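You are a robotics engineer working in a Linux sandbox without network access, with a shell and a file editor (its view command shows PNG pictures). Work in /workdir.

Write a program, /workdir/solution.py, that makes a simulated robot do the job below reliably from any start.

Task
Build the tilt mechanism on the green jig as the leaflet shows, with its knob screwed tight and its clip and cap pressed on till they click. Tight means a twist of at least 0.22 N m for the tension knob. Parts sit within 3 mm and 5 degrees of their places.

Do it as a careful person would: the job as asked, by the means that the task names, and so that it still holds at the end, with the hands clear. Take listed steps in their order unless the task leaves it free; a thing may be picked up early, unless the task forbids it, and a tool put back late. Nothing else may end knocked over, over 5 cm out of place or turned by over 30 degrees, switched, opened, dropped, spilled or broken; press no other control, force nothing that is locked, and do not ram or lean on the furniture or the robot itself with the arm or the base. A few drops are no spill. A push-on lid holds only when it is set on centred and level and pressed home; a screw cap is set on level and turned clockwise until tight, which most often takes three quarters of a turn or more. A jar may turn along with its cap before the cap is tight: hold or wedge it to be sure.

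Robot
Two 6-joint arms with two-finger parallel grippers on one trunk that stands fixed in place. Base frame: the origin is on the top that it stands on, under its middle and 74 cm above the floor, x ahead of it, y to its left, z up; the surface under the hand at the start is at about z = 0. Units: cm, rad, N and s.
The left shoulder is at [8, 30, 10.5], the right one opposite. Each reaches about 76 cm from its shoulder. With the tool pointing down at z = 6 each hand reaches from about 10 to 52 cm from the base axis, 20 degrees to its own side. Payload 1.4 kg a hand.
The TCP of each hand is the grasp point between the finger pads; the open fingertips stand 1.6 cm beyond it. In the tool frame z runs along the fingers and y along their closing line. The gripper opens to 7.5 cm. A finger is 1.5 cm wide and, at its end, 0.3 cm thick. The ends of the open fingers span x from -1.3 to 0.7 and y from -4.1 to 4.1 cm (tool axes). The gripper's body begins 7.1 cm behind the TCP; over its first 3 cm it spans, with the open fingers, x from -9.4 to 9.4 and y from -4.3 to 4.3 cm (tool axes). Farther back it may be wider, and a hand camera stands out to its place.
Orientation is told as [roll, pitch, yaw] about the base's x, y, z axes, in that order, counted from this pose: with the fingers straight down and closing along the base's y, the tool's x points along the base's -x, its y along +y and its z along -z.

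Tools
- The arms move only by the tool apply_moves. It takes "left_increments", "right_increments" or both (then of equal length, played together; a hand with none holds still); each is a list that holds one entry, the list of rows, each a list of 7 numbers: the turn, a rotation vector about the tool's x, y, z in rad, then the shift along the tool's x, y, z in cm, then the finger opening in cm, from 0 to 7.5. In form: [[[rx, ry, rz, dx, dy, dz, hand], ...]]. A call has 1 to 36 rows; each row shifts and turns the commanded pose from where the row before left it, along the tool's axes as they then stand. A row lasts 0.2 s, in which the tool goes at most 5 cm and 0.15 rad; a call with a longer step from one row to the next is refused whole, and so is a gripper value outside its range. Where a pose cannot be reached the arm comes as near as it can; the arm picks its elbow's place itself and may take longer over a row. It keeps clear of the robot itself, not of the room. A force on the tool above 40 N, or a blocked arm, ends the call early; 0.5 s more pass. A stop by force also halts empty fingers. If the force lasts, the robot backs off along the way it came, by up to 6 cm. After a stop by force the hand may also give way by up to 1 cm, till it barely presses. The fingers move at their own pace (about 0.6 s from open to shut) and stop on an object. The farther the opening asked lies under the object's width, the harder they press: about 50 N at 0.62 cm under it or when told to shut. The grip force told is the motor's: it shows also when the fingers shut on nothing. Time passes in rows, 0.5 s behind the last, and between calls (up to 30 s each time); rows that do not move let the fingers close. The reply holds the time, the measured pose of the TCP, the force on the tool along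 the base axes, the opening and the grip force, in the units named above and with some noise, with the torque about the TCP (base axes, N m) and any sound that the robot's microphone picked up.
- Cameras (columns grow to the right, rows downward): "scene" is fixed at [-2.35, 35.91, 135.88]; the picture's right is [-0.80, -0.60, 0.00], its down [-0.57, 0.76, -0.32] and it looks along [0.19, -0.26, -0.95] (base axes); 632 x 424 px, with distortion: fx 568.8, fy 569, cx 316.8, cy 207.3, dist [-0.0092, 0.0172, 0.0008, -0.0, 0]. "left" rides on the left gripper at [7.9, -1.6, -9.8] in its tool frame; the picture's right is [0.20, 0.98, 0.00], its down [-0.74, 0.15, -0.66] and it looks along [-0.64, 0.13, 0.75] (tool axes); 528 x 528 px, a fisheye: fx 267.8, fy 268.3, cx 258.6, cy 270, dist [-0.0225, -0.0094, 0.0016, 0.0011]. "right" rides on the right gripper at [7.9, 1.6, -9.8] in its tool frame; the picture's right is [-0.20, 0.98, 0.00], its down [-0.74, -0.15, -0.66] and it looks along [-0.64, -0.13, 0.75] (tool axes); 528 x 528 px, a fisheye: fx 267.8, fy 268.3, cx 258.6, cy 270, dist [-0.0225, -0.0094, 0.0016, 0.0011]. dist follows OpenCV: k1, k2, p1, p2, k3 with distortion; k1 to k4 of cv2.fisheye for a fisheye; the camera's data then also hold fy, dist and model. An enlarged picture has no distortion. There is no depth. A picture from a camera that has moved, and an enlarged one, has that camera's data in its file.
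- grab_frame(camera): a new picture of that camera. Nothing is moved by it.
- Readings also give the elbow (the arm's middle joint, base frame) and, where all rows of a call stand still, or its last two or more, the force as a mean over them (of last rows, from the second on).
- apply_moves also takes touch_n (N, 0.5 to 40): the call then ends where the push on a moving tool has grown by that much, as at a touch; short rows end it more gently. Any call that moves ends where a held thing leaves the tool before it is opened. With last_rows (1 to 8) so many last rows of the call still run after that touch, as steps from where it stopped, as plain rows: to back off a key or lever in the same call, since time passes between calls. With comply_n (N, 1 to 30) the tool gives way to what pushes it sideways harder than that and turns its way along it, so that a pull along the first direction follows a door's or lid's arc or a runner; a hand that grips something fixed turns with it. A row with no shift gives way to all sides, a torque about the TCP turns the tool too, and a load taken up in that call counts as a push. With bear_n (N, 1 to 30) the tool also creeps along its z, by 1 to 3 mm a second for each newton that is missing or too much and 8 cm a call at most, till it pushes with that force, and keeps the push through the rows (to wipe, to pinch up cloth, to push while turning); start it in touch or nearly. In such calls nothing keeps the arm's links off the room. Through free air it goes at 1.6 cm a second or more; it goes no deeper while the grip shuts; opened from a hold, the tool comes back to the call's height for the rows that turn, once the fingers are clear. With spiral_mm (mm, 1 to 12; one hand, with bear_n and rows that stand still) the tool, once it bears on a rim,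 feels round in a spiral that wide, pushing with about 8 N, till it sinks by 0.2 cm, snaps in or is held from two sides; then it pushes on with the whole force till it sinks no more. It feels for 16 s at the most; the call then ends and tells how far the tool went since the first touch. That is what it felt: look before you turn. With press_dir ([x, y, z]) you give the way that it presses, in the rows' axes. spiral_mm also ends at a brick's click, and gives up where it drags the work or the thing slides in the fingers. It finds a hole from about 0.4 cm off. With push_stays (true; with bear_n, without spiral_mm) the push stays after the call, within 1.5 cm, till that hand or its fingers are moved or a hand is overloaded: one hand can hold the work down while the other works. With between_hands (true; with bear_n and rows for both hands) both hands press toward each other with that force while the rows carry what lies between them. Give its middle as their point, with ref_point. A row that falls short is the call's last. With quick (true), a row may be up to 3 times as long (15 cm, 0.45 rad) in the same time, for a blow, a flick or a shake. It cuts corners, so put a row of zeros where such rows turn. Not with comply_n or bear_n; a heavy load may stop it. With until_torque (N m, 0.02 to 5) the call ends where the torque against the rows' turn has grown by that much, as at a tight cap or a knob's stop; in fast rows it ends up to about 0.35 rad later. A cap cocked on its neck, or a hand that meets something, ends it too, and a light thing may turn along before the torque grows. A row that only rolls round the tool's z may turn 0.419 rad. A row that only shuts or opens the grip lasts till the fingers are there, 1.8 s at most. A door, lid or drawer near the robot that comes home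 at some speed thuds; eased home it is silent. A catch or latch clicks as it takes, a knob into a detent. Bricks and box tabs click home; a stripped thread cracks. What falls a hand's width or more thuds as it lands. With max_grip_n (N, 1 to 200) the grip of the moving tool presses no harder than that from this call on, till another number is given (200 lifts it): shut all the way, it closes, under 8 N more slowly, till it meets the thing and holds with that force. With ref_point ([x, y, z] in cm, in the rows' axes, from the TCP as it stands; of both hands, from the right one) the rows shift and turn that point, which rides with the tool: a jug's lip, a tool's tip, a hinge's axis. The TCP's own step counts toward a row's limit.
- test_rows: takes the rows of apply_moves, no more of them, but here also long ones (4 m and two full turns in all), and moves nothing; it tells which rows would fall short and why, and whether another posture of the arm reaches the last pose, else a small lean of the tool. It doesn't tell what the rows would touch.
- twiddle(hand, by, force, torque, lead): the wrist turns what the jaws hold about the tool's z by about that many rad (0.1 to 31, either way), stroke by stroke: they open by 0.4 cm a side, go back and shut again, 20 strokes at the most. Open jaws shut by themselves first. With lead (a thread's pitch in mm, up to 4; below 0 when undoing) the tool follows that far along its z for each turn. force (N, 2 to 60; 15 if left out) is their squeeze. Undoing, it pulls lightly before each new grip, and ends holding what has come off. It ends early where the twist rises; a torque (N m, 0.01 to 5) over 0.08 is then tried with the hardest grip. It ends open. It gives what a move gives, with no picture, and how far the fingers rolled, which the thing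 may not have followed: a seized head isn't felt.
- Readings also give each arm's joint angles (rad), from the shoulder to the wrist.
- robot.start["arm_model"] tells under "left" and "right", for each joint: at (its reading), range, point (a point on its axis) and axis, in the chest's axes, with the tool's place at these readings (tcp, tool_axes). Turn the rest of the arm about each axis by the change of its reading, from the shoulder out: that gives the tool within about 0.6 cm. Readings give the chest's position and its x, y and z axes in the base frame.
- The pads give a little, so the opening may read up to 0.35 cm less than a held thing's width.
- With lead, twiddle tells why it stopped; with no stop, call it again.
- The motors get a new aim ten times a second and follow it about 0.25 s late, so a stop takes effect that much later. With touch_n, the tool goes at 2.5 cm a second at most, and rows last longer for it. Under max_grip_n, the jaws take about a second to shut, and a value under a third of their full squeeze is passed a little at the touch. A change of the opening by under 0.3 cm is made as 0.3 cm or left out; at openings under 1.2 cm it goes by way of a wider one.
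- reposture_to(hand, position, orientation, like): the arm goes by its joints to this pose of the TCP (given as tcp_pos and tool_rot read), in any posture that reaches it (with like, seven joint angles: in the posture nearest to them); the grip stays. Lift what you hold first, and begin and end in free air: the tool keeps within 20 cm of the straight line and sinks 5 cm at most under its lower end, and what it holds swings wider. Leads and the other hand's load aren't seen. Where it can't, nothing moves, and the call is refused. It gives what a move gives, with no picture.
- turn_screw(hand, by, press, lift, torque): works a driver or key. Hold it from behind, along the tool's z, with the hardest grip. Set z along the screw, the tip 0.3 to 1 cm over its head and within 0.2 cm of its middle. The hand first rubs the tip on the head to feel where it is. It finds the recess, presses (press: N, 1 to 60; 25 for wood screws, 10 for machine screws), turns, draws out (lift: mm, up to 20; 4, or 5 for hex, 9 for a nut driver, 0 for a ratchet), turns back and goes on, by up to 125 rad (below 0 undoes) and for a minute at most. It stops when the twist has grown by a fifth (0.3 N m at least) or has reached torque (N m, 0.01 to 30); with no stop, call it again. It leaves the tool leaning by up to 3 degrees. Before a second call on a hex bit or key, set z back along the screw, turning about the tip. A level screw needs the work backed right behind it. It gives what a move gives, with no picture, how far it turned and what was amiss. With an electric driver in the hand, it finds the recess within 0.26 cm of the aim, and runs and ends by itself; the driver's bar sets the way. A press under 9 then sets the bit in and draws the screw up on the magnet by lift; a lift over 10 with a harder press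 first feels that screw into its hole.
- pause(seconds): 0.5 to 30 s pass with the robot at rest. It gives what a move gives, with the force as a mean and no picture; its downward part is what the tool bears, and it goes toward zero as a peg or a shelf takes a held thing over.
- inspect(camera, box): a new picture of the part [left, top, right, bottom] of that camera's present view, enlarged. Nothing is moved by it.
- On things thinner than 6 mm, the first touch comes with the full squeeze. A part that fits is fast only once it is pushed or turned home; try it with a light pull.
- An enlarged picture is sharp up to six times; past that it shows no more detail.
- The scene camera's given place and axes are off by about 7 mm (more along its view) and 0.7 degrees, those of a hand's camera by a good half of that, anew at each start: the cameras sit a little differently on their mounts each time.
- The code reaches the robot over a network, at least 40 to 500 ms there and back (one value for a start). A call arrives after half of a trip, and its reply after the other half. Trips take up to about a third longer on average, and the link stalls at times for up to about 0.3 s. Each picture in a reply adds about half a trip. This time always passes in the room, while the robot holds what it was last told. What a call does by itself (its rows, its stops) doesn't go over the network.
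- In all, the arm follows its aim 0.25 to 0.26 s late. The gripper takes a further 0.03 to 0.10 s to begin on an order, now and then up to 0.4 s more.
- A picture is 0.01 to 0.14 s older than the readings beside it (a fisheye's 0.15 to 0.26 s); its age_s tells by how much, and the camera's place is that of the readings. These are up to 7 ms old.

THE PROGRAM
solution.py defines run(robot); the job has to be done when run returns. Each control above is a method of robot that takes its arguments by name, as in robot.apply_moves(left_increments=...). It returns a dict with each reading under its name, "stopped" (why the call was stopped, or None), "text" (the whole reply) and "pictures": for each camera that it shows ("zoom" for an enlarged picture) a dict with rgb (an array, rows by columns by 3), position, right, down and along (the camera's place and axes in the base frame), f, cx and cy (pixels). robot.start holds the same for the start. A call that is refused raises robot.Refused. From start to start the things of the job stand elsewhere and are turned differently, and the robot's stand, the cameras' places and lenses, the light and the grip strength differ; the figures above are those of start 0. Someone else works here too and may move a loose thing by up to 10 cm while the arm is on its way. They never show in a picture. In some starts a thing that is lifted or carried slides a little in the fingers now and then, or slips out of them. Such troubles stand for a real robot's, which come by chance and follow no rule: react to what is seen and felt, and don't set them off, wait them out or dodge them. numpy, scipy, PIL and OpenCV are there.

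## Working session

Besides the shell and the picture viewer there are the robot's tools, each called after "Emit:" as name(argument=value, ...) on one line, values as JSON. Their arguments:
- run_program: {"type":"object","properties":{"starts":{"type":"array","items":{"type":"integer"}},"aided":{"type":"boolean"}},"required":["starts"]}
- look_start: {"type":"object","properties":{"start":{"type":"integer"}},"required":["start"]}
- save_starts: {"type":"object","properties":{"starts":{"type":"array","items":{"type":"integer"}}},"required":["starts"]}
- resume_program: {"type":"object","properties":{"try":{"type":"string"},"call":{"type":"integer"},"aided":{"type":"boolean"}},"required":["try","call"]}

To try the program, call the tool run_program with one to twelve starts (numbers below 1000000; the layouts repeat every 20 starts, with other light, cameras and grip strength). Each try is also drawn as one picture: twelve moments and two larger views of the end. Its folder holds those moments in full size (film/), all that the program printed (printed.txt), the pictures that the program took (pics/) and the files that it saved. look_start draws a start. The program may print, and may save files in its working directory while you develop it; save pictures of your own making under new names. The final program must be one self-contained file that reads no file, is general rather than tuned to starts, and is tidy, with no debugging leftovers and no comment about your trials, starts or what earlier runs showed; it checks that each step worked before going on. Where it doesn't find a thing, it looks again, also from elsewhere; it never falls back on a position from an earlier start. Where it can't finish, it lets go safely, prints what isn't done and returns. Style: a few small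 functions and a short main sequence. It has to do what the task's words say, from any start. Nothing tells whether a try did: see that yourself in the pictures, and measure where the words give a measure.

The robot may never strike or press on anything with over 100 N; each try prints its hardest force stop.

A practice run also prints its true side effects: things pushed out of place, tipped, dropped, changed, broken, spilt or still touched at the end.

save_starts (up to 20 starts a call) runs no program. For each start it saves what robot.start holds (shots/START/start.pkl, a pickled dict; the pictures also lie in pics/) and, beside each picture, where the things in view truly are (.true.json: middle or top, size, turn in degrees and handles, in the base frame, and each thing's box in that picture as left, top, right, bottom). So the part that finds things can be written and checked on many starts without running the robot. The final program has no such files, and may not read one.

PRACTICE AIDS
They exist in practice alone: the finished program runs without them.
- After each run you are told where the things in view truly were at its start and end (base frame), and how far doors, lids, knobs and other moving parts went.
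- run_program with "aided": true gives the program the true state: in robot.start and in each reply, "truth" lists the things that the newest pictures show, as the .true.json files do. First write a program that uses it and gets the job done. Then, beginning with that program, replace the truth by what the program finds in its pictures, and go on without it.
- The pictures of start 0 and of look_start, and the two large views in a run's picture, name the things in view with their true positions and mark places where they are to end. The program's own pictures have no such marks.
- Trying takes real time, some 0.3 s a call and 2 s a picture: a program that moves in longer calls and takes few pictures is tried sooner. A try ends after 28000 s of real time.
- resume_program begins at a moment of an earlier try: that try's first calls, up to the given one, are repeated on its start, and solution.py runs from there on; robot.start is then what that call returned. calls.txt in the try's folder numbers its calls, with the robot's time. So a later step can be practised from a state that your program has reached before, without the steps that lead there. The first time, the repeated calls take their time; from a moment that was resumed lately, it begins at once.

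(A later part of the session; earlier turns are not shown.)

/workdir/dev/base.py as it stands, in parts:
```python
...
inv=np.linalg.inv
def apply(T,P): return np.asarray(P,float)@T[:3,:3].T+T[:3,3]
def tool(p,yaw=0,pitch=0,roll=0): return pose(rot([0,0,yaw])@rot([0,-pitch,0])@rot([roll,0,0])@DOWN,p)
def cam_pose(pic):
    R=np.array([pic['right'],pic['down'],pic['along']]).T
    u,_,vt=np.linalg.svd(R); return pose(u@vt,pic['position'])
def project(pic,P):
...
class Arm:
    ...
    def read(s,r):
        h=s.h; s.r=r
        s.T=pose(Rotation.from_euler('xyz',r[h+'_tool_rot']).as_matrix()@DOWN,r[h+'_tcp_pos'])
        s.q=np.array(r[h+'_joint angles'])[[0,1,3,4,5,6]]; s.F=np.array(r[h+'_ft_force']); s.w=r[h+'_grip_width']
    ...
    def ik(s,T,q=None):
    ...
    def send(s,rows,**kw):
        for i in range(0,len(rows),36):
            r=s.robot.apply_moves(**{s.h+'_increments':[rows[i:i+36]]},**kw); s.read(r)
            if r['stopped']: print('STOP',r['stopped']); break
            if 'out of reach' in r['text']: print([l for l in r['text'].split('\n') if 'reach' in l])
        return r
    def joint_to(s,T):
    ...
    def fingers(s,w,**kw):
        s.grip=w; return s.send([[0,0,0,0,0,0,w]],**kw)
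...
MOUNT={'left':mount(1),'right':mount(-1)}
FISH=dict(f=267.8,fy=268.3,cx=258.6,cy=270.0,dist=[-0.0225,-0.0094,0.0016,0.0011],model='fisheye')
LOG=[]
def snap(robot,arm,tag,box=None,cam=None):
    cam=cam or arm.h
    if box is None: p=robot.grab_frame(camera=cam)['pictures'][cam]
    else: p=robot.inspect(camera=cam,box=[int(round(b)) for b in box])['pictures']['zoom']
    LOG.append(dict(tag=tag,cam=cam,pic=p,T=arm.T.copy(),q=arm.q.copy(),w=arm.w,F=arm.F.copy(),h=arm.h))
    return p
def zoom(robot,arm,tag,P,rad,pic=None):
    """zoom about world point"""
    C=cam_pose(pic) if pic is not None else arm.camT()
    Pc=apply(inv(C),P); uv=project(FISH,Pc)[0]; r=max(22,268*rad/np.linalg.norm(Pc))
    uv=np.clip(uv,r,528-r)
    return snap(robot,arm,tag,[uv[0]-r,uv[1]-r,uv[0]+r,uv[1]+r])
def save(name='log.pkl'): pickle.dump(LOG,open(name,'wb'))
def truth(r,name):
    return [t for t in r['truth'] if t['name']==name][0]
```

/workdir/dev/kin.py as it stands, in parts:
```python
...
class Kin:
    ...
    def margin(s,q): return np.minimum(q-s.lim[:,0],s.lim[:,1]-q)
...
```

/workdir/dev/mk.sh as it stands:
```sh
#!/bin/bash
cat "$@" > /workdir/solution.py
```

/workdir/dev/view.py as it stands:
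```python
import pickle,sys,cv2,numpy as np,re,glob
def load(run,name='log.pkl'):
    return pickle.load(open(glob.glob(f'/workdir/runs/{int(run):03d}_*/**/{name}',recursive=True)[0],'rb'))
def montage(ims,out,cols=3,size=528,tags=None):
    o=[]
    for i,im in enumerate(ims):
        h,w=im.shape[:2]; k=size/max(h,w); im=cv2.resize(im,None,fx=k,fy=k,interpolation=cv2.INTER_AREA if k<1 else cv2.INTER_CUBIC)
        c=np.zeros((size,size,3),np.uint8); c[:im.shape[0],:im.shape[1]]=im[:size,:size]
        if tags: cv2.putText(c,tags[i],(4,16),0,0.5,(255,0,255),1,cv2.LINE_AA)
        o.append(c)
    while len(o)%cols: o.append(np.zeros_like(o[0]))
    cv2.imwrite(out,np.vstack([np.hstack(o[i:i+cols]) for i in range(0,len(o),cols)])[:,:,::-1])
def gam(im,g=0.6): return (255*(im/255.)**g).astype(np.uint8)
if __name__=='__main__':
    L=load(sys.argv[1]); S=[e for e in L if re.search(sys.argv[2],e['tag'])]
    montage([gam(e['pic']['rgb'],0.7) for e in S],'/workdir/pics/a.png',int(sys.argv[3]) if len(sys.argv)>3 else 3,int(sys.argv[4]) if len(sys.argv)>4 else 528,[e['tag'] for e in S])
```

View /workdir/pics/a.png

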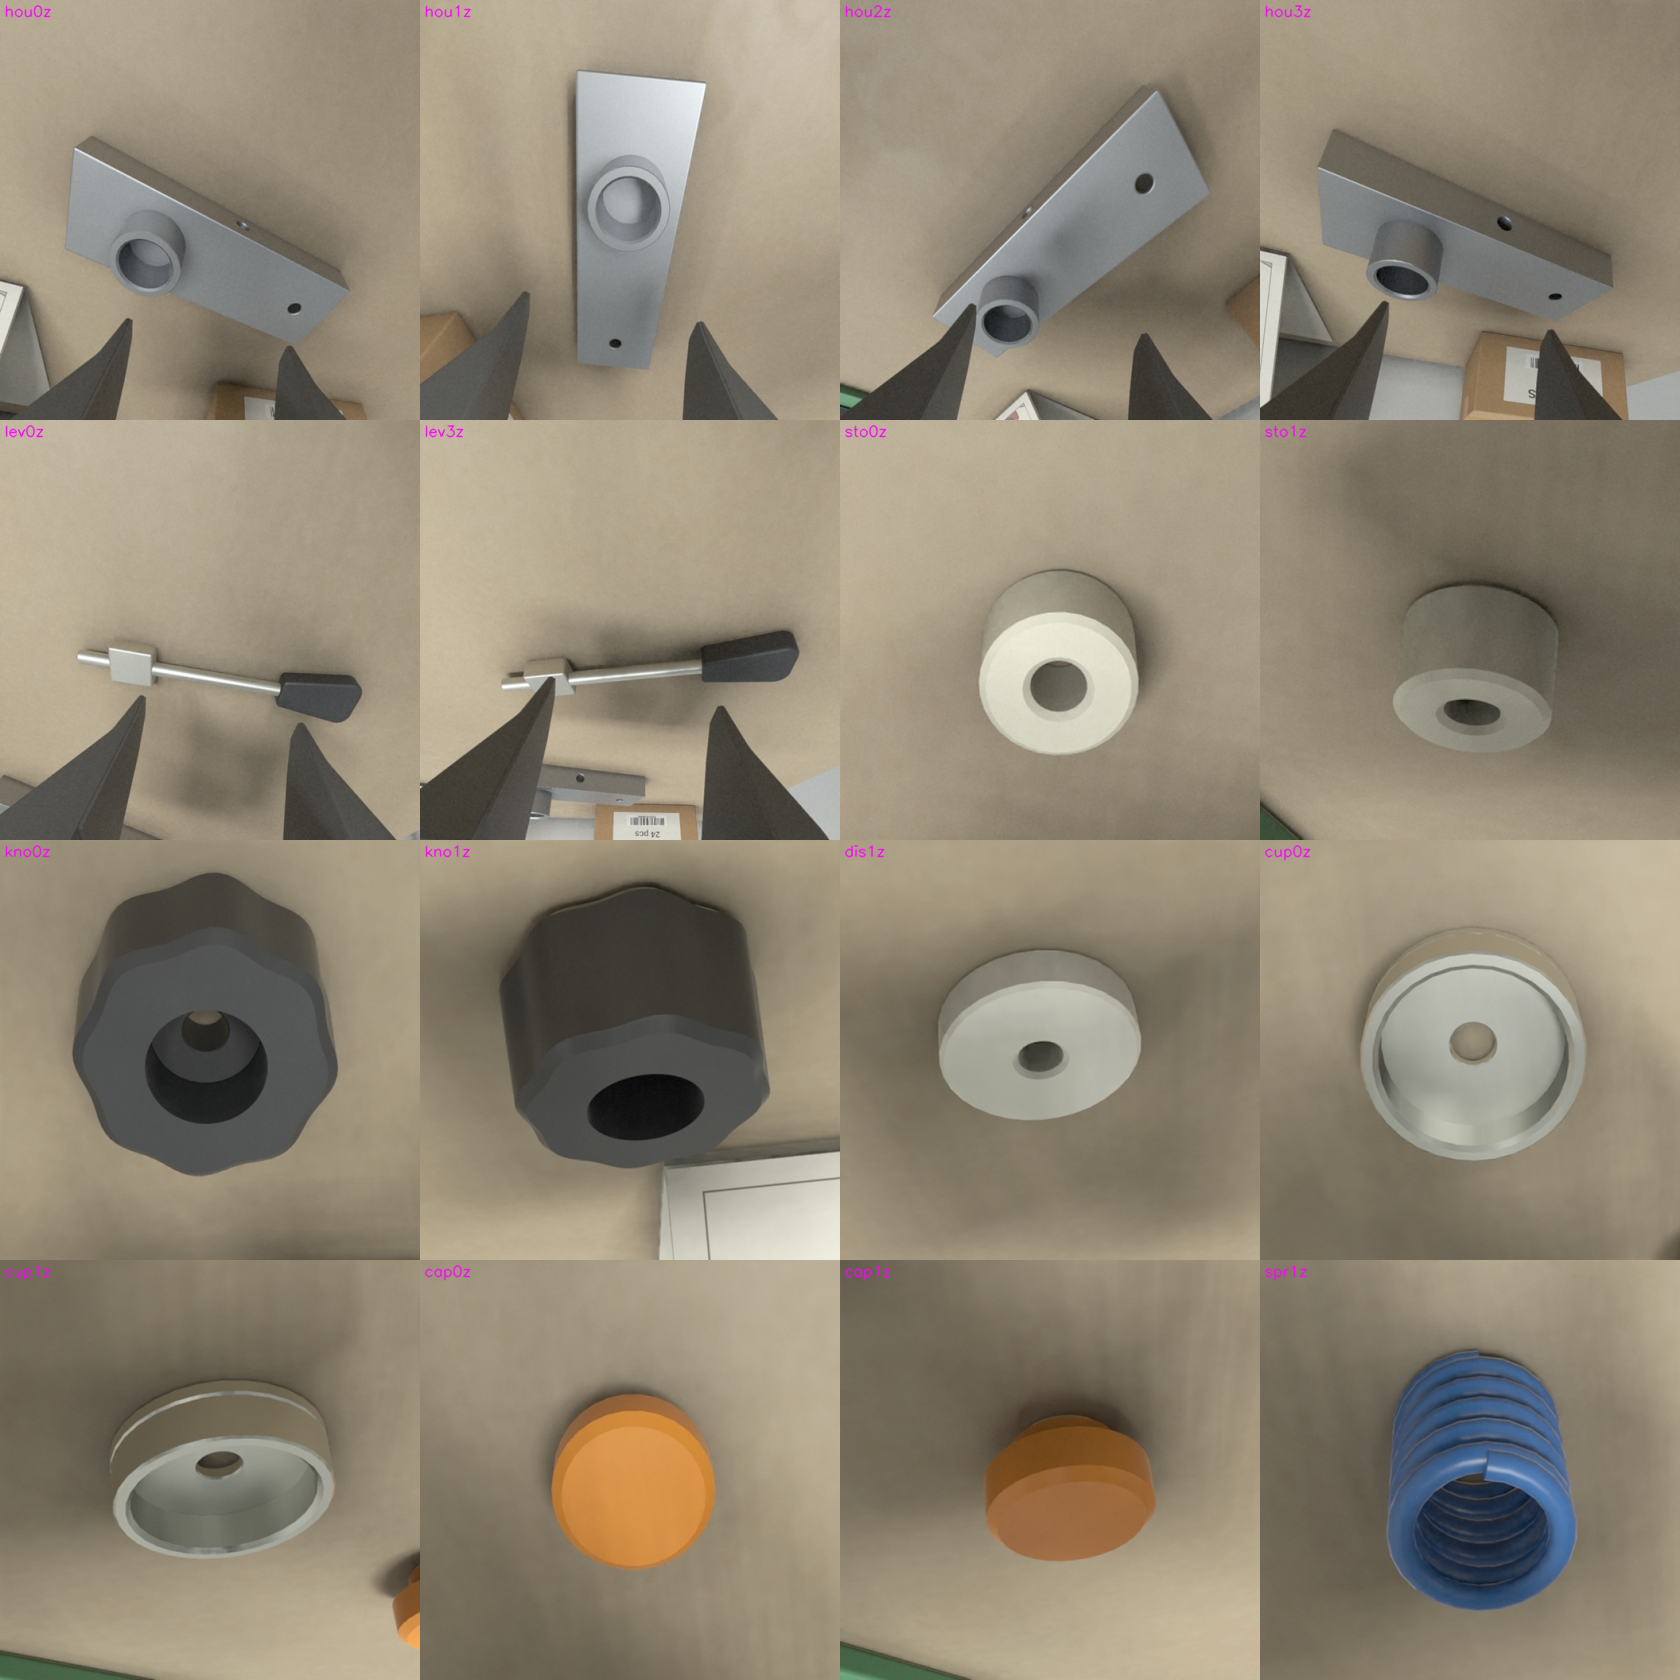

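```bash
cd /workdir/dev; cat > e3.py <<'E'
def run(robot):
    R=Arm(robot,'right'); L=Arm(robot,'left')
    J=np.array(truth(robot.start,'mounting plate')['centre']); J[2]=1.3
    rng=np.random.default_rng(1)
    for A in (R,L):
        sg=1 if A.h=='left' else -1
        home=tool([32,30*sg,18],0,0.4); A.joint_to(home)
        az=np.arctan2(J[1]-30*sg,J[0]-6); n=0
        def shot(tag):
            A.read(robot.pause(seconds=0.5)); snap(robot,A,f'{A.h}_{tag}'); LOG[-1]['J']=J
        while n<16:
            yaw=az+rng.uniform(-1.5,1.5); pitch=rng.uniform(0,0.6); d=rng.uniform(0,12)
            T=tool([J[0]-d*np.cos(yaw),J[1]-d*np.sin(yaw),rng.uniform(16,22)],yaw,pitch,rng.uniform(-0.3,0.3))
            C=T@MOUNT[A.h]; uv=project(FISH,apply(inv(C),J+np.array([[9,12,0],[-9,12,0],[9,-12,0],[-9,-12,0]])))
            if A.ik(T,A.q)[1]<0.05 or T[0,3]>44 or np.linalg.norm(uv-264,axis=1).max()>255 or uv[:,1].max()>330: continue
            A.joint_to(T); shot(f'r{n}'); n+=1
        A.joint_to(tool(J+[-7,sg*2,15],az/2,0.3)); shot('s0'); n=1
        for ax in (3,4,5,2):
            for sgn in (1,1,-1,-1,-1,1):
                row=[0,0,0,0,0,0,7.5]; row[ax]=sgn*(0.3 if ax>2 else 0.03); A.send([row]); shot(f's{n}'); n+=1
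        A.joint_to(home)
    L.joint_to(tool([28,12,15],0,0.1)); L.fingers(3)
    R.joint_to(tool([28,-12,20],1.5,0.7)); robot.pause(seconds=0.5)
    p=snap(robot,R,'g0raw'); zoom(robot,R,'g0z',[28,12,19],12,p); LOG[-1]['other']=L.T.copy()
    L.joint_to(tool([28,12,15],-1.5,0.1)); robot.pause(seconds=0.5)
    zoom(robot,R,'g1z',[28,12,19],12,p); LOG[-1]['other']=L.T.copy()
    save()
E
./mk.sh base.py e3.py
```

```text
(no output)
```

Emit:
run_program(starts=[1,8], aided=true)

```text
start 1: the program ran to its end; ended at 217 s after 258 calls; force stops 0; side effects: none; picture: runs/007_start1/film.png
truly, at the start (base frame, cm): rubber stop middle [22.2, 30.6, 0.7], turned 83.0 degrees; height lever middle [46.3, 47.8, 0.7], turned -12.0 degrees; rocker housing middle [39.7, 30.4, 2.6], turned -6.0 degrees; pivot pin middle [33.0, -13.9, 2.6], turned -113.0 degrees; spring cup middle [20.6, 4.0, 0.6], turned -25.0 degrees; tension spring middle [50.9, -10.3, 2.0], turned -3.0 degrees; thrust disc middle [43.4, -8.0, 0.5], turned -2.0 degrees; pin clip middle [31.2, -18.4, 3.8], turned -113.0 degrees; tension knob middle [55.6, -17.5, 1.5], turned 64.0 degrees; knob cap middle [27.1, 15.0, 0.9], turned 81.0 degrees; pin rest middle [32.2, -16.2, 1.4], turned -113.0 degrees; mounting plate middle [41.4, 8.0, 6.6], turned -90.0 degrees; stock box middle [68.9, -38.0, 5.0], turned -92.0 degrees; tilt mechanism leaflet middle [66.7, 10.1, 13.3], turned -91.0 degrees; stock box middle [69.9, 55.0, 4.5], turned -87.0 degrees
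truly, at the end (base frame, cm): rubber stop middle [22.2, 30.6, 0.7], turned 83.0 degrees; height lever middle [46.3, 47.8, 0.7], turned -12.0 degrees; rocker housing middle [39.7, 30.4, 2.6], turned -6.0 degrees; pivot pin middle [33.0, -13.9, 2.6], turned -113.0 degrees; spring cup middle [20.6, 4.0, 0.6], turned -25.0 degrees; tension spring middle [50.9, -10.3, 2.0], turned -3.0 degrees; thrust disc middle [43.4, -8.0, 0.5], turned -2.0 degrees; pin clip middle [31.2, -18.4, 3.8], turned -113.0 degrees; tension knob middle [55.6, -17.5, 1.5], turned 64.0 degrees; knob cap middle [27.1, 15.0, 0.9], turned 81.0 degrees; mounting plate middle [41.4, 8.0, 6.6], turned -90.0 degrees; pin rest middle [32.2, -16.2, 1.4], turned -113.0 degrees; tilt mechanism leaflet middle [66.7, 10.1, 13.3], turned -91.0 degrees
unreachable right [34.4  6.  16.3] -0.015405750727002232

start 8: the program ran to its end; ended at 243 s after 258 calls; force stops 0; side effects: none; picture: runs/007_start8/film.png
truly, at the start (base frame, cm): rubber stop middle [31.5, 45.5, 0.7], turned 108.0 degrees; height lever middle [48.4, 39.8, 0.7], turned 151.0 degrees; rocker housing middle [20.9, 11.5, 2.6], turned 123.0 degrees; pivot pin middle [27.9, -3.6, 2.6], turned -84.0 degrees; spring cup middle [15.3, -11.7, 0.6], turned 29.0 degrees; tension spring middle [46.8, -13.2, 2.0], turned 16.0 degrees; thrust disc middle [24.0, -17.8, 0.5], turned -147.0 degrees; pin clip middle [28.6, -8.4, 3.8], turned -84.0 degrees; tension knob middle [39.1, -13.7, 1.5], turned -106.0 degrees; knob cap middle [53.2, 23.9, 0.9], turned 95.0 degrees; mounting plate middle [41.4, 13.0, 6.6], turned -90.0 degrees; pin rest middle [28.3, -6.0, 1.4], turned -84.0 degrees; stock box middle [68.9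, -33.0, 5.0], turned -92.0 degrees; tilt mechanism leaflet middle [66.8, 13.0, 13.3], turned -90.0 degrees; stock box middle [69.9, 60.0, 4.5], turned -87.0 degrees
truly, at the end (base frame, cm): rubber stop middle [31.5, 45.5, 0.7], turned 108.0 degrees; height lever middle [48.4, 39.8, 0.7], turned 151.0 degrees; rocker housing middle [20.9, 11.5, 2.6], turned 123.0 degrees; pivot pin middle [27.9, -3.6, 2.6], turned -84.0 degrees; spring cup middle [15.3, -11.7, 0.6], turned 29.0 degrees; tension spring middle [46.8, -13.2, 2.0], turned 16.0 degrees; thrust disc middle [24.0, -17.8, 0.5], turned -147.0 degrees; pin clip middle [28.6, -8.4, 3.8], turned -84.0 degrees; tension knob middle [39.1, -13.7, 1.5], turned -106.0 degrees; knob cap middle [53.2, 23.9, 0.9], turned 95.0 degrees; mounting plate middle [41.4, 13.0, 6.6], turned -90.0 degrees; pin rest middle [28.3, -6.0, 1.4], turned -84.0 degrees; tilt mechanism leaflet middle [66.8, 13.0, 13.3], turned -90.0 degrees
unreachable right [34.4 11.  16.3] -1
```

```bash
cd /workdir/dev; cat > geo.py <<'E'
"""Builds the chair tilt mechanism on the green jig, with both arms and model-based vision.

Lengths are in cm, angles in rad. A pose is a 4 x 4 matrix.
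"""
import itertools

import cv2
import numpy as np
from scipy.optimize import least_squares
from scipy.spatial import ConvexHull
from scipy.spatial.transform import Rotation

inv = np.linalg.inv
norm = np.linalg.norm
X, Y, Z = np.eye(3)
DOWN = np.diag([-1.0, 1.0, -1.0])


# ---------------------------------------------------------------- poses

def rot(vector):
    return cv2.Rodrigues(np.asarray(vector, float))[0]


def rotvec(matrix):
    return Rotation.from_matrix(matrix[:3, :3]).as_rotvec()


def pose(place=(0, 0, 0), axes=np.eye(3)):
    result = np.eye(4)
    result[:3, :3], result[:3, 3] = axes, place
    return result


def flat(place, yaw=0.0):
    return pose(place, rot(Z * yaw))


def carry(frame, points):
    return np.asarray(points, float) @ frame[:3, :3].T + frame[:3, 3]


def shifted(frame, shift):
    return pose(frame[:3, 3] + shift, frame[:3, :3])


def nudged(frame, step):
    """The pose turned by step[:3] about its own origin and shifted by step[3:], in base axes."""
    return pose(frame[:3, 3] + step[3:], rot(step[:3]) @ frame[:3, :3])


def gap(start, goal):
    """The step that nudges start into goal."""
    return np.r_[rotvec(goal[:3, :3] @ start[:3, :3].T), goal[:3, 3] - start[:3, 3]]


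def heading(frame):
    return np.arctan2(frame[1, 0] - frame[0, 1], frame[0, 0] + frame[1, 1])


def wrap(angle, period=2 * np.pi):
    return (angle + period / 2) % period - period / 2


def hand_pose(place, yaw=0.0, lean=0.0):
    """A tool pose whose fingers point down, leaning ahead about their closing line."""
    return pose(place, rot(Z * yaw) @ rot(-Y * lean) @ DOWN)


E
cat > vis.py <<'E'
# ---------------------------------------------------------------- shapes

class Shape:
    """Edges to be matched in pictures, and convex solids that hide them."""

    def __init__(self):
        self.marks = np.zeros((0, 9))
        self.tubes, self.solids, self.corners = [], [], np.zeros((0, 3))

    def line(self, start, end, tint=(0, 0, 0), pitch=0.3):
        """A straight edge. tint is the colour step from its right to its left, seen from above."""
        self.marks = np.vstack([self.marks, line_marks(start, end, pitch, tint)])
        return self

    def loop(self, points, tint=(0, 0, 0), pitch=0.3):
        for start, end in zip(points, np.roll(points, -1, axis=0)):
            self.line(start, end, tint, pitch)
        return self

    def ring(self, middle, radius, axis=Z, tint=(0, 0, 0)):
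        count = int(np.clip(radius * 32, 10, 48))
        spokes = circle(axis, count)
        marks = np.c_[middle + radius * spokes, np.cross(axis, spokes), np.tile(tint, (count, 1))]
        self.marks = np.vstack([self.marks, marks])
        return self

    def solid(self, points):
        self.solids.append(np.unique(ConvexHull(points).equations.round(6), axis=0))
        self.corners = np.vstack([self.corners, points])
        return self

    def block(self, xs, ys, zs):
        return self.solid(np.array(list(itertools.product(xs, ys, zs)), float))

    def prism(self, outline, low, high, uprights=True):
        """An upright convex prism with all its edges."""
        bottom, top = (np.c_[outline, np.full(len(outline), z)] for z in (low, high))
        for start, end in zip(bottom, top) if uprights else ():
            self.line(start, end)
        return self.loop(bottom).loop(top).solid(np.vstack([bottom, top]))

    def round(self, profile, axis=Z, middle=(0, 0, 0)):
        """A convex body of revolution; profile lists (radius, height) from one end to the other."""
        stations = [(radius, middle + axis * height) for radius, height in profile]
        for radius, place in stations:
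            self.ring(place, radius, axis)
        for (radius, start), (next_radius, end) in zip(stations, stations[1:]):
            if abs(radius - next_radius) < 0.01:
                self.tubes.append((start, end, radius))
        return self.solid(np.vstack([place + radius * circle(axis, 16) for radius, place in stations]))

    def edges(self, eye):
        """The marks, with the outlines of the round bodies as they are seen from eye."""
        marks = [self.marks]
        for start, end, radius in self.tubes:
            axis = (end - start) / norm(end - start)
            toward = eye - start - axis * (axis @ (eye - start))
            share = min(radius / norm(toward), 0.99)
            toward /= norm(toward)
            for side in (-1, 1):
                out = radius * (share * toward + side * np.sqrt(1 - share ** 2) * np.cross(axis, toward))
                marks.append(line_marks(start + out, end + out, 0.2))
        return np.vstack(marks)

    def hides(self, eye, points, margin):
        """Which points lie behind a solid that is grown by margin."""
        hidden = np.zeros(len(points), bool)
        for faces in self.solids:
            outside = points @ faces[:, :3].T + faces[:, 3] - margin
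            rate = (eye - points) @ faces[:, :3].T
            rate[np.abs(rate) < 1e-9] = 1e-9
            cross = -outside / rate
            enter = np.where(rate < 0, cross, 0).max(axis=1, initial=0)
            leave = np.where(rate > 0, cross, 1).min(axis=1, initial=1)
            hidden |= enter < leave
        return hidden


def circle(axis, count):
    first = np.cross(axis, Y if abs(axis[1]) < 0.9 else X)
    angles = (np.arange(count)[:, None] + 0.5) * 2 * np.pi / count
    return np.cos(angles) * first + np.sin(angles) * np.cross(axis, first)


def line_marks(start, end, pitch, tint=(0, 0, 0)):
    along = np.subtract(end, start, dtype=float)
    count = max(1, int(norm(along) / pitch))
    places = start + along * (np.arange(count)[:, None] + 0.5) / count
    return np.c_[places, np.tile(np.r_[along / norm(along), tint], (count, 1))]


def rectangle(x, y, half_x, half_y, z=None):
    corners = np.array([(1, -1), (1, 1), (-1, 1), (-1, -1)]) * (half_x, half_y) + (x, y)
    return corners if z is None else np.c_[corners, np.full(4, z)]


# ---------------------------------------------------------------- pictures

class Picture:
    """One picture with its camera, placed where the robot reads it to be."""

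    def __init__(self, data, blockers=()):
        self.data, self.blockers = data, list(blockers)
        left, _, right = np.linalg.svd(np.array([data["right"], data["down"], data["along"]]).T)
        self.pose = pose(data["position"], left @ right)
        self.focal = np.array([data["f"], data.get("fy", data["f"])])
        self.middle = np.array([data["cx"], data["cy"]])
        self.size = np.array(data["rgb"].shape[1::-1])
        self.tone = cv2.GaussianBlur(np.log(data["rgb"].astype(np.float32) + 16), (0, 0), 0.8)

    def pixels(self, points):
        local = (np.reshape(points, (-1, 3)) - self.pose[:3, 3]) @ self.pose[:3, :3]
        return lens_pixels(self.data, local)

    def shows(self, pixels, border=3):
        inside = ((pixels > border) & (pixels < self.size - 1 - border)).all(axis=-1)
        if self.data.get("model") == "fisheye":
            inside &= norm(pixels - self.size / 2, axis=-1) < 0.535 * self.size[0] - border
        return inside

    def scale(self, point):
        """Pixels to the cm at this point."""
        ray = point - self.pose[:3, 3]
        depth = norm(ray) if self.data.get("model") == "fisheye" else ray @ self.pose[:3, 2]
        return self.focal[0] / max(depth, 1.0)

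    def outline(self, shape, frame, blockers=()):
        """The shape's visible marks, their pixels and their normals in the picture."""
        eye = carry(inv(frame), self.pose[:3, 3])
        marks = shape.edges(eye)
        marks = marks[~shape.hides(eye, marks[:, :3], -0.045)]
        points = carry(frame, marks[:, :3])
        pixels = self.pixels(points)
        along = self.pixels(points + 0.02 * marks[:, 3:6] @ frame[:3, :3].T) - pixels
        length = norm(along, axis=1)
        good = self.shows(pixels) & (length > 0.005 * self.scale(frame[:3, 3]))
        for other, place in self.blockers + list(blockers):
            back = inv(place)
            good &= ~other.hides(carry(back, self.pose[:3, 3]), carry(back, points), 0.03)
        normals = np.c_[along[:, 1], -along[:, 0]] / np.maximum(length, 1e-9)[:, None]
        return marks[good], pixels[good], normals[good]

    def find_edges(self, pixels, normals, tints, reach):
        """Offset and strength of the best edge within reach of each pixel, along its normal."""
        step = max(0.5, reach / 12)
        offsets = np.arange(-reach - 3 * step, reach + 3.01 * step, step)
        across = pixels[:, None] + offsets[None, :, None] * normals[:, None]
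        along = np.c_[-normals[:, 1], normals[:, 0]][:, None]
        profile = sum(sample(self.tone, across + side * along) for side in (-2, 0, 2)) / 3
        change, offsets = profile[:, 3:] - profile[:, :-3], (offsets[3:] + offsets[:-3]) / 2
        strength = np.where(tints.any(axis=1)[:, None], np.einsum("nsc,nc->ns", change, tints), norm(change, axis=2))
        before, here, after = strength[:, :-2], strength[:, 1:-1], strength[:, 2:]
        peak = np.where((here > before) & (here >= after), np.maximum(here, 0), 0)
        rows = np.arange(len(pixels))
        best = np.argmax(np.sqrt(peak) * np.exp(-(offsets[1:-1] / reach) ** 2), axis=1)
        before, here, after = before[rows, best], here[rows, best], after[rows, best]
        fine = np.clip(0.5 * (before - after) / np.minimum(before - 2 * here + after, -1e-6), -0.5, 0.5)
        return offsets[1:-1][best] + fine * step, peak[rows, best]


def lens_pixels(lens, local):
    """Pixels of points that are given in the camera's axes."""
    k = lens.get("dist", np.zeros(5))
    if lens.get("model") == "fisheye":
        radius = norm(local[:, :2], axis=1) + 1e-9
        angle = np.arctan2(radius, local[:, 2])
        stretch = angle * np.polyval([k[3], k[2], k[1], k[0], 1], np.minimum(angle, 1.3) ** 2) / radius
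        plane = local[:, :2] * stretch[:, None]
    else:
        plane = local[:, :2] / np.maximum(local[:, 2:], 0.01)
        square = np.minimum((plane ** 2).sum(axis=1, keepdims=True), 1.0)
        plane = plane * (1 + k[0] * square + k[1] * square ** 2) + 2 * plane * (plane @ [[k[3]], [k[2]]]) \
            + square * [k[3], k[2]]
    return plane * [lens["f"], lens.get("fy", lens["f"])] + [lens["cx"], lens["cy"]]


def sample(image, pixels):
    return cv2.remap(image, pixels.astype(np.float32), None, cv2.INTER_LINEAR, borderMode=cv2.BORDER_REPLICATE)


# ---------------------------------------------------------------- fitting shapes to pictures

class Fit:
    """A fitted pose, the share of the visible marks that lie on edges, and the pose's covariance."""

    def __init__(self, frame, share=0.0, count=0, covariance=np.eye(6)):
        self.pose, self.share, self.count, self.covariance = frame, share, count, covariance


def refine(shape, pictures, frame, spread, reaches, blockers=(), anchor=None):
    """Moves the shape's edges onto the pictures' edges; spread is the pose's uncertainty about anchor."""
    anchor = frame if anchor is None else anchor
    spread = np.asarray(spread, float)
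    prior = np.diag(spread ** -2.0) if spread.ndim == 1 else inv(spread)
    for reach in reaches:
        matches = []
        for picture in pictures:
            marks, pixels, normals = picture.outline(shape, frame, blockers)
            if len(marks):
                window = max(2.0, reach * picture.scale(frame[:3, 3]))
                offsets, strength = picture.find_edges(pixels, normals, marks[:, 6:], window)
                weight = np.clip((strength - 0.015) / 0.06, 0, 1)
                matches.append((picture, marks[:, :3], pixels + offsets[:, None] * normals, normals, weight, window))
        if not matches:
            return Fit(frame)
        for _ in range(3):
            normal, pull, hits = prior.copy(), -prior @ gap(anchor, frame), []
            for picture, points, targets, normals, weight, window in matches:
                def misses(step):
                    return ((picture.pixels(carry(nudged(frame, step), points)) - targets) * normals).sum(axis=1)
                miss = misses(np.zeros(6))
                slopes = np.array([(misses(step) - miss) / 1e-4 for step in 1e-4 * np.eye(6)]).T
                slack = max(0.6, 0.3 * window)
                trust = weight / (1 + (miss / slack) ** 2) ** 2 / (3 * slack) ** 2
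                normal += slopes.T @ (slopes * trust[:, None])
                pull -= slopes.T @ (miss * trust)
                hits.append(weight * (np.abs(miss) < max(1.0, 0.025 * picture.scale(frame[:3, 3]))))
            frame = nudged(frame, np.linalg.solve(normal, pull))
    hits = np.concatenate(hits)
    return Fit(frame, hits.mean(), hits.sum(), inv(normal))


def slide(shape, picture, frames, reach, blockers=(), keep=3):
    """Slides each pose's outline over the picture by up to reach; the best matches, best first."""
    place = frames[0][:3, 3]
    shrink = min(1.0, max(12.0, 25.0 / reach) / picture.scale(place))
    tone = cv2.resize(picture.tone, None, fx=shrink, fy=shrink, interpolation=cv2.INTER_AREA)
    span = int(reach * picture.scale(place) * shrink) + 1
    maps = np.pad(edge_maps(tone), ((0, 0), (span + 1,) * 2, (span + 1,) * 2))
    found = []
    for frame in frames:
        marks, pixels, normals = picture.outline(shape, frame, blockers)
        if len(marks) < 10:
            continue
        votes = np.zeros((2 * span + 1,) * 2, np.float32)
        cells = np.round((pixels + 0.5) * shrink + 0.5).astype(int)
        for (column, row), way in zip(cells, way_index(normals)):
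            votes += maps[way, row:row + 2 * span + 1, column:column + 2 * span + 1]
        row, column = np.unravel_index(np.argmax(votes), votes.shape)
        shift = np.array([column - span, row - span]) / shrink
        found.append((votes.max() / len(marks), dragged(picture, frame, carry(frame, marks[:, :3].mean(axis=0)), shift)))
    return [frame for _, frame in sorted(found, key=lambda item: -item[0])[:keep]]


def dragged(picture, frame, point, shift):
    """The pose moved across the line of sight so that point shifts by these pixels."""
    ray = point - picture.pose[:3, 3]
    goal, move = picture.pixels(point)[0] + shift, np.zeros(3)
    for _ in range(3):
        here = picture.pixels(point + move)[0]
        slopes = (picture.pixels(point + move + 0.01 * np.eye(3)) - here).T / 0.01
        move += np.linalg.solve(np.vstack([slopes, ray]), np.r_[goal - here, 0])
    return shifted(frame, move)


def edge_maps(tone):
    """For each of eight directions, how clearly an edge runs across it, from 0 to 1."""
    across, down = (cv2.Sobel(tone, cv2.CV_32F, *order) / 8 for order in ((1, 0), (0, 1)))
    total = np.sqrt((across ** 2 + down ** 2).sum(axis=2)) + 1e-6
    maps = []
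    for angle in np.arange(8) * np.pi / 8:
        part = norm(across * np.cos(angle) + down * np.sin(angle), axis=2)
        maps.append(part / (part + 0.05) * (part / total) ** 6)
    return np.array([cv2.GaussianBlur(one, (0, 0), 0.6) for one in maps], np.float32)


def way_index(normals):
    return np.round(np.arctan2(normals[:, 1], normals[:, 0]) * 8 / np.pi).astype(int) % 8


E
cat > tmpjig.py <<'E'
def make_jig():
    green, white = np.array([-0.8, 1.2, -0.4]), np.full(3, 0.58)
    jig = Shape().block((-8.98, 8.98), (-11.98, 11.98), (0.06, 0.95)).block((-7.6, 7.6), (-10.2, 10.2), (0.9, 1.3))
    for z in (0.09, 0.93):
        jig.loop(rectangle(0, 0, 9.0, 11.98, z), green, 0.5)
    for z in (1.0, 1.3):
        jig.loop(rectangle(0, 0, 7.6, 10.2, z), -green, 0.5)
    jig.loop(rectangle(-5.2, -5.5, 0.815, 2.216, 1.32), white, 0.2)
    for x, y in rectangle(0, 0, 6.0, 8.8):
        jig.ring((x, y, 2.1), 0.2, tint=white)
    jig.ring((0, -6.2, 2.8), 1.11, tint=white)
    jig.round([(0.395, 2.8), (0.395, 12.0), (0.3, 12.1)], middle=(0, -6.2, 0))
    return jig
JIG=make_jig()
E
cat > dbg.py <<'E'
from view import *
def over(pic,items,g=0.7,k=1,blockers=()):
    im=cv2.resize(gam(pic.data['rgb'],g),None,fx=k,fy=k,interpolation=cv2.INTER_CUBIC)
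    for j,(shape,T) in enumerate(items):
        m,uv,n=pic.outline(shape,T,blockers); uv=(uv+.5)*k-.5
        for p,q in zip(uv,n):
            t=np.array([-q[1],q[0]])*1.5; cv2.line(im,tuple(((p-t)*16).astype(int)),tuple(((p+t)*16).astype(int)),[(255,0,255),(0,255,255),(255,255,0)][j%3],1,cv2.LINE_AA,4)
    return im
np.set_printoptions(precision=2,suppress=True,linewidth=200)
def logs(run,name='log.pkl'):
    return {int(f.split('start')[1].split('/')[0].split('_')[0]):pickle.load(open(f,'rb')) for f in sorted(glob.glob(f'/workdir/runs/{int(run):03d}_*/{name}'))}
E
cat > m4.py <<'E'
for f in 'geo vis tmpjig dbg'.split(): exec(open(f+'.py').read())
import time
out={}; ims=[]
for s,L in logs(7).items():
    for e in L:
        if 'J' not in e: continue
        p=Picture(e['pic']); J=pose([*e['J'][:2],0]); t=time.time()
        c=slide(JIG,p,[shifted(J,Z*d) for d in(-1,0,1)],4.0,keep=2)
        f=max((refine(JIG,[p],T,[.1,.1,.1,3,3,3],(1.0,.7,.5,.3,.2,.1,.1)) for T in c),key=lambda f:f.share)
        D=J@inv(f.pose); Tt=D@e['T']; g=gap(e['T'],Tt)
        out.setdefault((s,e['h']),[]).append(dict(tag=e['tag'],q=e['q'],T=e['T'],C=p.pose,Ct=D@p.pose,F=e['F'],share=f.share,cov=f.covariance))
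        if '_r' in e['tag'] and int(e['tag'].split('_r')[1])<7 or s==1 and 'left_s' in e['tag']: print(s,e['tag'],np.degrees(g[:3]),g[3:],round(f.share,2),e['q'],round(time.time()-t,2))
pickle.dump(out,open('cal7.pkl','wb'))
montage([gam(e['pic']['rgb']) for e in L[-2:]],'/workdir/pics/a.png',2,700)
E
python3 m4.py
```

```text
1 right_r0 [-0.07 -2.47 -0.71] [-0.43  0.39  0.34] 0.72 [ 0.74  0.59  0.88  1.39  1.36 -0.1 ] 0.29
1 right_r1 [ 0.   -1.89 -1.  ] [-0.47  0.3   0.53] 0.67 [ 0.74  0.37  1.2   1.09  1.44 -0.29] 0.23
1 right_r2 [-0.12 -2.48 -1.2 ] [-0.5   0.8   0.57] 0.65 [0.94 0.46 0.93 1.37 1.65 0.62] 0.22
1 right_r3 [ 0.35 -2.36 -0.89] [-0.26  0.31  0.3 ] 0.56 [0.87 0.44 1.13 1.22 1.48 0.61] 0.22
1 right_r4 [-0.23 -1.14 -0.84] [-0.39  0.21  0.67] 0.66 [ 0.66  0.53  0.8   1.34  1.38 -0.95] 0.22
1 right_r5 [ 0.81 -2.39 -0.66] [-0.61  0.63  0.56] 0.63 [1.04 0.54 0.79 1.45 2.05 0.6 ] 0.2
1 right_r6 [ 0.09 -2.15 -1.06] [-0.58  0.37  0.54] 0.69 [ 0.78  0.33  1.25  1.04  1.51 -0.12] 0.2
1 left_r0 [ 3.17 -1.   -0.88] [-0.19 -0.08 -0.52] 0.83 [ 0.3   0.32  1.18  1.45  1.11 -1.05] 0.21
1 left_r1 [ 3.62 -1.53 -0.61] [ 0.32  0.16 -0.56] 0.75 [0.81 0.09 1.55 1.13 1.89 0.98] 0.2
1 left_r2 [ 3.25 -1.57 -0.96] [ 0.05  0.07 -0.67] 0.8 [0.6  0.17 1.44 1.19 1.62 0.44] 0.21
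1 left_r3 [ 2.75 -1.9  -0.12] [ 0.06  0.27 -0.81] 0.73 [ 0.61 -0.1   1.71  0.97  1.64  0.16] 0.2
1 left_r4 [ 3.78 -1.76 -0.97] [ 0.27  0.12 -0.91] 0.82 [0.69 0.34 1.21 1.4  1.58 1.29] 0.21
1 left_r5 [ 2.5  -2.53 -1.27] [-0.26  0.27 -1.03] 0.77 [ 0.53  0.06  1.43  1.37  1.53 -0.04] 0.25
1 left_r6 [ 2.88 -1.99 -1.54] [ 0.09  0.32 -0.56] 0.61 [0.73 0.19 1.38 1.46 1.84 0.35] 0.23
1 left_s0 [ 3.35 -1.62 -1.07] [ 0.03  0.05 -0.62] 0.73 [0.62 0.19 1.45 1.21 1.68 0.32] 0.25
1 left_s1 [ 3.36 -1.62 -1.03] [ 0.06  0.09 -0.64] 0.71 [0.62 0.18 1.47 1.21 1.68 0.32] 0.23
1 left_s2 [ 3.44 -1.61 -0.87] [ 0.11  0.14 -0.64] 0.68 [0.62 0.18 1.48 1.2  1.68 0.33] 0.22
1 left_s3 [ 3.46 -1.61 -0.89] [ 0.08  0.09 -0.59] 0.72 [0.62 0.18 1.47 1.2  1.68 0.33] 0.21
1 left_s4 [ 3.34 -1.69 -1.07] [ 0.04  0.03 -0.6 ] 0.73 [0.62 0.19 1.45 1.2  1.68 0.33] 0.22
1 left_s5 [ 3.28 -1.61 -1.04] [ 0.04  0.04 -0.6 ] 0.76 [0.62 0.2  1.44 1.21 1.68 0.33] 0.21
1 left_s6 [ 3.49 -1.55 -0.89] [ 0.11  0.04 -0.63] 0.73 [0.62 0.2  1.45 1.21 1.68 0.33] 0.22
1 left_s7 [ 3.58 -1.52 -0.98] [ 0.05 -0.03 -0.6 ] 0.73 [0.61 0.19 1.46 1.21 1.68 0.32] 0.2
1 left_s8 [ 3.17 -1.59 -1.15] [ 0.05  0.12 -0.68] 0.71 [0.61 0.19 1.46 1.21 1.68 0.32] 0.2
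1 left_s9 [ 3.08 -1.62 -0.9 ] [ 0.14  0.29 -0.66] 0.7 [0.61 0.19 1.46 1.21 1.68 0.32] 0.2
1 left_s10 [ 3.41 -1.59 -0.75] [ 0.14  0.17 -0.6 ] 0.71 [0.62 0.19 1.45 1.21 1.68 0.32] 0.19
1 left_s11 [ 3.18 -1.64 -0.85] [ 0.14  0.24 -0.6 ] 0.71 [0.63 0.2  1.45 1.21 1.68 0.33] 0.2
1 left_s12 [ 3.37 -1.59 -1.06] [ 0.03  0.03 -0.62] 0.72 [0.62 0.2  1.45 1.21 1.68 0.33] 0.19
1 left_s13 [ 3.35 -1.56 -1.04] [ 0.05  0.02 -0.61] 0.72 [0.62 0.2  1.46 1.2  1.68 0.33] 0.19
1 left_s14 [ 3.3  -1.58 -1.07] [ 0.05  0.04 -0.6 ] 0.72 [0.62 0.2  1.46 1.19 1.68 0.33] 0.19
1 left_s15 [ 3.49 -1.52 -0.93] [ 0.06  0.01 -0.61] 0.73 [0.62 0.2  1.46 1.2  1.68 0.33] 0.2
1 left_s16 [ 3.29 -1.53 -0.89] [ 0.13  0.16 -0.66] 0.7 [0.62 0.2  1.45 1.2  1.68 0.33] 0.19
1 left_s17 [ 3.55 -1.46 -0.71] [ 0.13  0.1  -0.6 ] 0.73 [0.62 0.2  1.44 1.22 1.68 0.33] 0.19
1 left_s18 [ 3.26 -1.58 -0.96] [ 0.11  0.2  -0.66] 0.7 [0.62 0.2  1.45 1.21 1.68 0.33] 0.19
1 left_s19 [ 3.19 -1.68 -0.82] [ 0.08  0.2  -0.65] 0.71 [0.62 0.2  1.45 1.21 1.68 0.3 ] 0.19
1 left_s20 [ 3.09 -1.66 -0.81] [ 0.12  0.24 -0.64] 0.72 [0.63 0.2  1.45 1.21 1.68 0.28] 0.2
1 left_s21 [ 3.15 -1.65 -1.02] [ 0.06  0.13 -0.67] 0.71 [0.62 0.2  1.45 1.21 1.68 0.29] 0.21
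1 left_s22 [ 3.06 -1.66 -1.02] [ 0.07  0.2  -0.63] 0.72 [0.62 0.2  1.45 1.21 1.68 0.32] 0.21
1 left_s23 [ 3.32 -1.56 -1.07] [ 0.05  0.04 -0.64] 0.72 [0.62 0.2  1.45 1.21 1.68 0.35] 0.22
1 left_s24 [ 3.19 -1.53 -0.88] [ 0.12  0.18 -0.62] 0.73 [0.62 0.2  1.45 1.21 1.68 0.34] 0.22
8 right_r0 [ 1.   -2.68  0.23] [-0.39  0.8   0.44] 0.82 [ 0.82  0.54  0.94  1.18  1.45 -0.28] 0.23
8 right_r1 [ 0.68 -2.5   0.06] [-0.37  0.89  0.17] 0.74 [0.93 0.67 0.76 1.35 1.46 0.59] 0.21
8 right_r2 [ 0.89 -2.39  0.44] [-0.46  0.91  0.46] 0.81 [ 0.85  0.49  1.02  1.1   1.5  -0.12] 0.22
8 right_r3 [ 0.72 -2.78  0.05] [-0.35  0.71  0.34] 0.83 [ 0.72  0.63  0.65  1.42  1.16 -0.33] 0.21
8 right_r4 [ 0.61 -2.74  0.49] [-0.28  0.72  0.19] 0.81 [ 0.68  0.66  0.81  1.38  1.14 -0.58] 0.21
8 right_r5 [ 0.81 -2.46  0.36] [-0.42  0.89  0.29] 0.86 [0.87 0.56 0.88 1.28 1.48 0.09] 0.22
8 right_r6 [ 0.75 -2.15  0.33] [-0.68  0.91  0.32] 0.74 [1.14 0.63 0.87 1.16 2.01 1.09] 0.22
8 left_r0 [-1.83 -2.15  1.13] [-1.15 -0.43  0.76] 0.83 [ 0.45 -0.08  1.72  1.06  1.47  0.45] 0.2
8 left_r1 [-1.92 -2.42  1.47] [-0.84 -0.    0.51] 0.82 [ 0.37  0.27  1.27  1.41  1.48 -0.91] 0.21
8 left_r2 [-2.   -2.68  1.6 ] [-1.11 -0.29  0.47] 0.8 [ 0.46  0.2   1.32  1.42  1.67 -0.34] 0.21
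8 left_r3 [-1.86 -1.95  1.41] [-0.48  0.26  0.68] 0.77 [ 0.33  0.32  1.17  1.45  1.46 -1.55] 0.21
8 left_r4 [-1.17 -2.34  1.46] [-0.63 -0.42  0.71] 0.92 [0.33 0.45 1.07 1.44 1.4  0.58] 0.22
8 left_r5 [-2.32 -2.41  1.38] [-1.23 -0.4   0.44] 0.75 [ 0.5  -0.15  1.8   1.05  1.71 -0.02] 0.19
8 left_r6 [-1.47 -2.55  1.43] [-1.18 -0.04  0.63] 0.83 [ 0.25 -0.21  1.83  1.03  1.27 -0.37] 0.2
```

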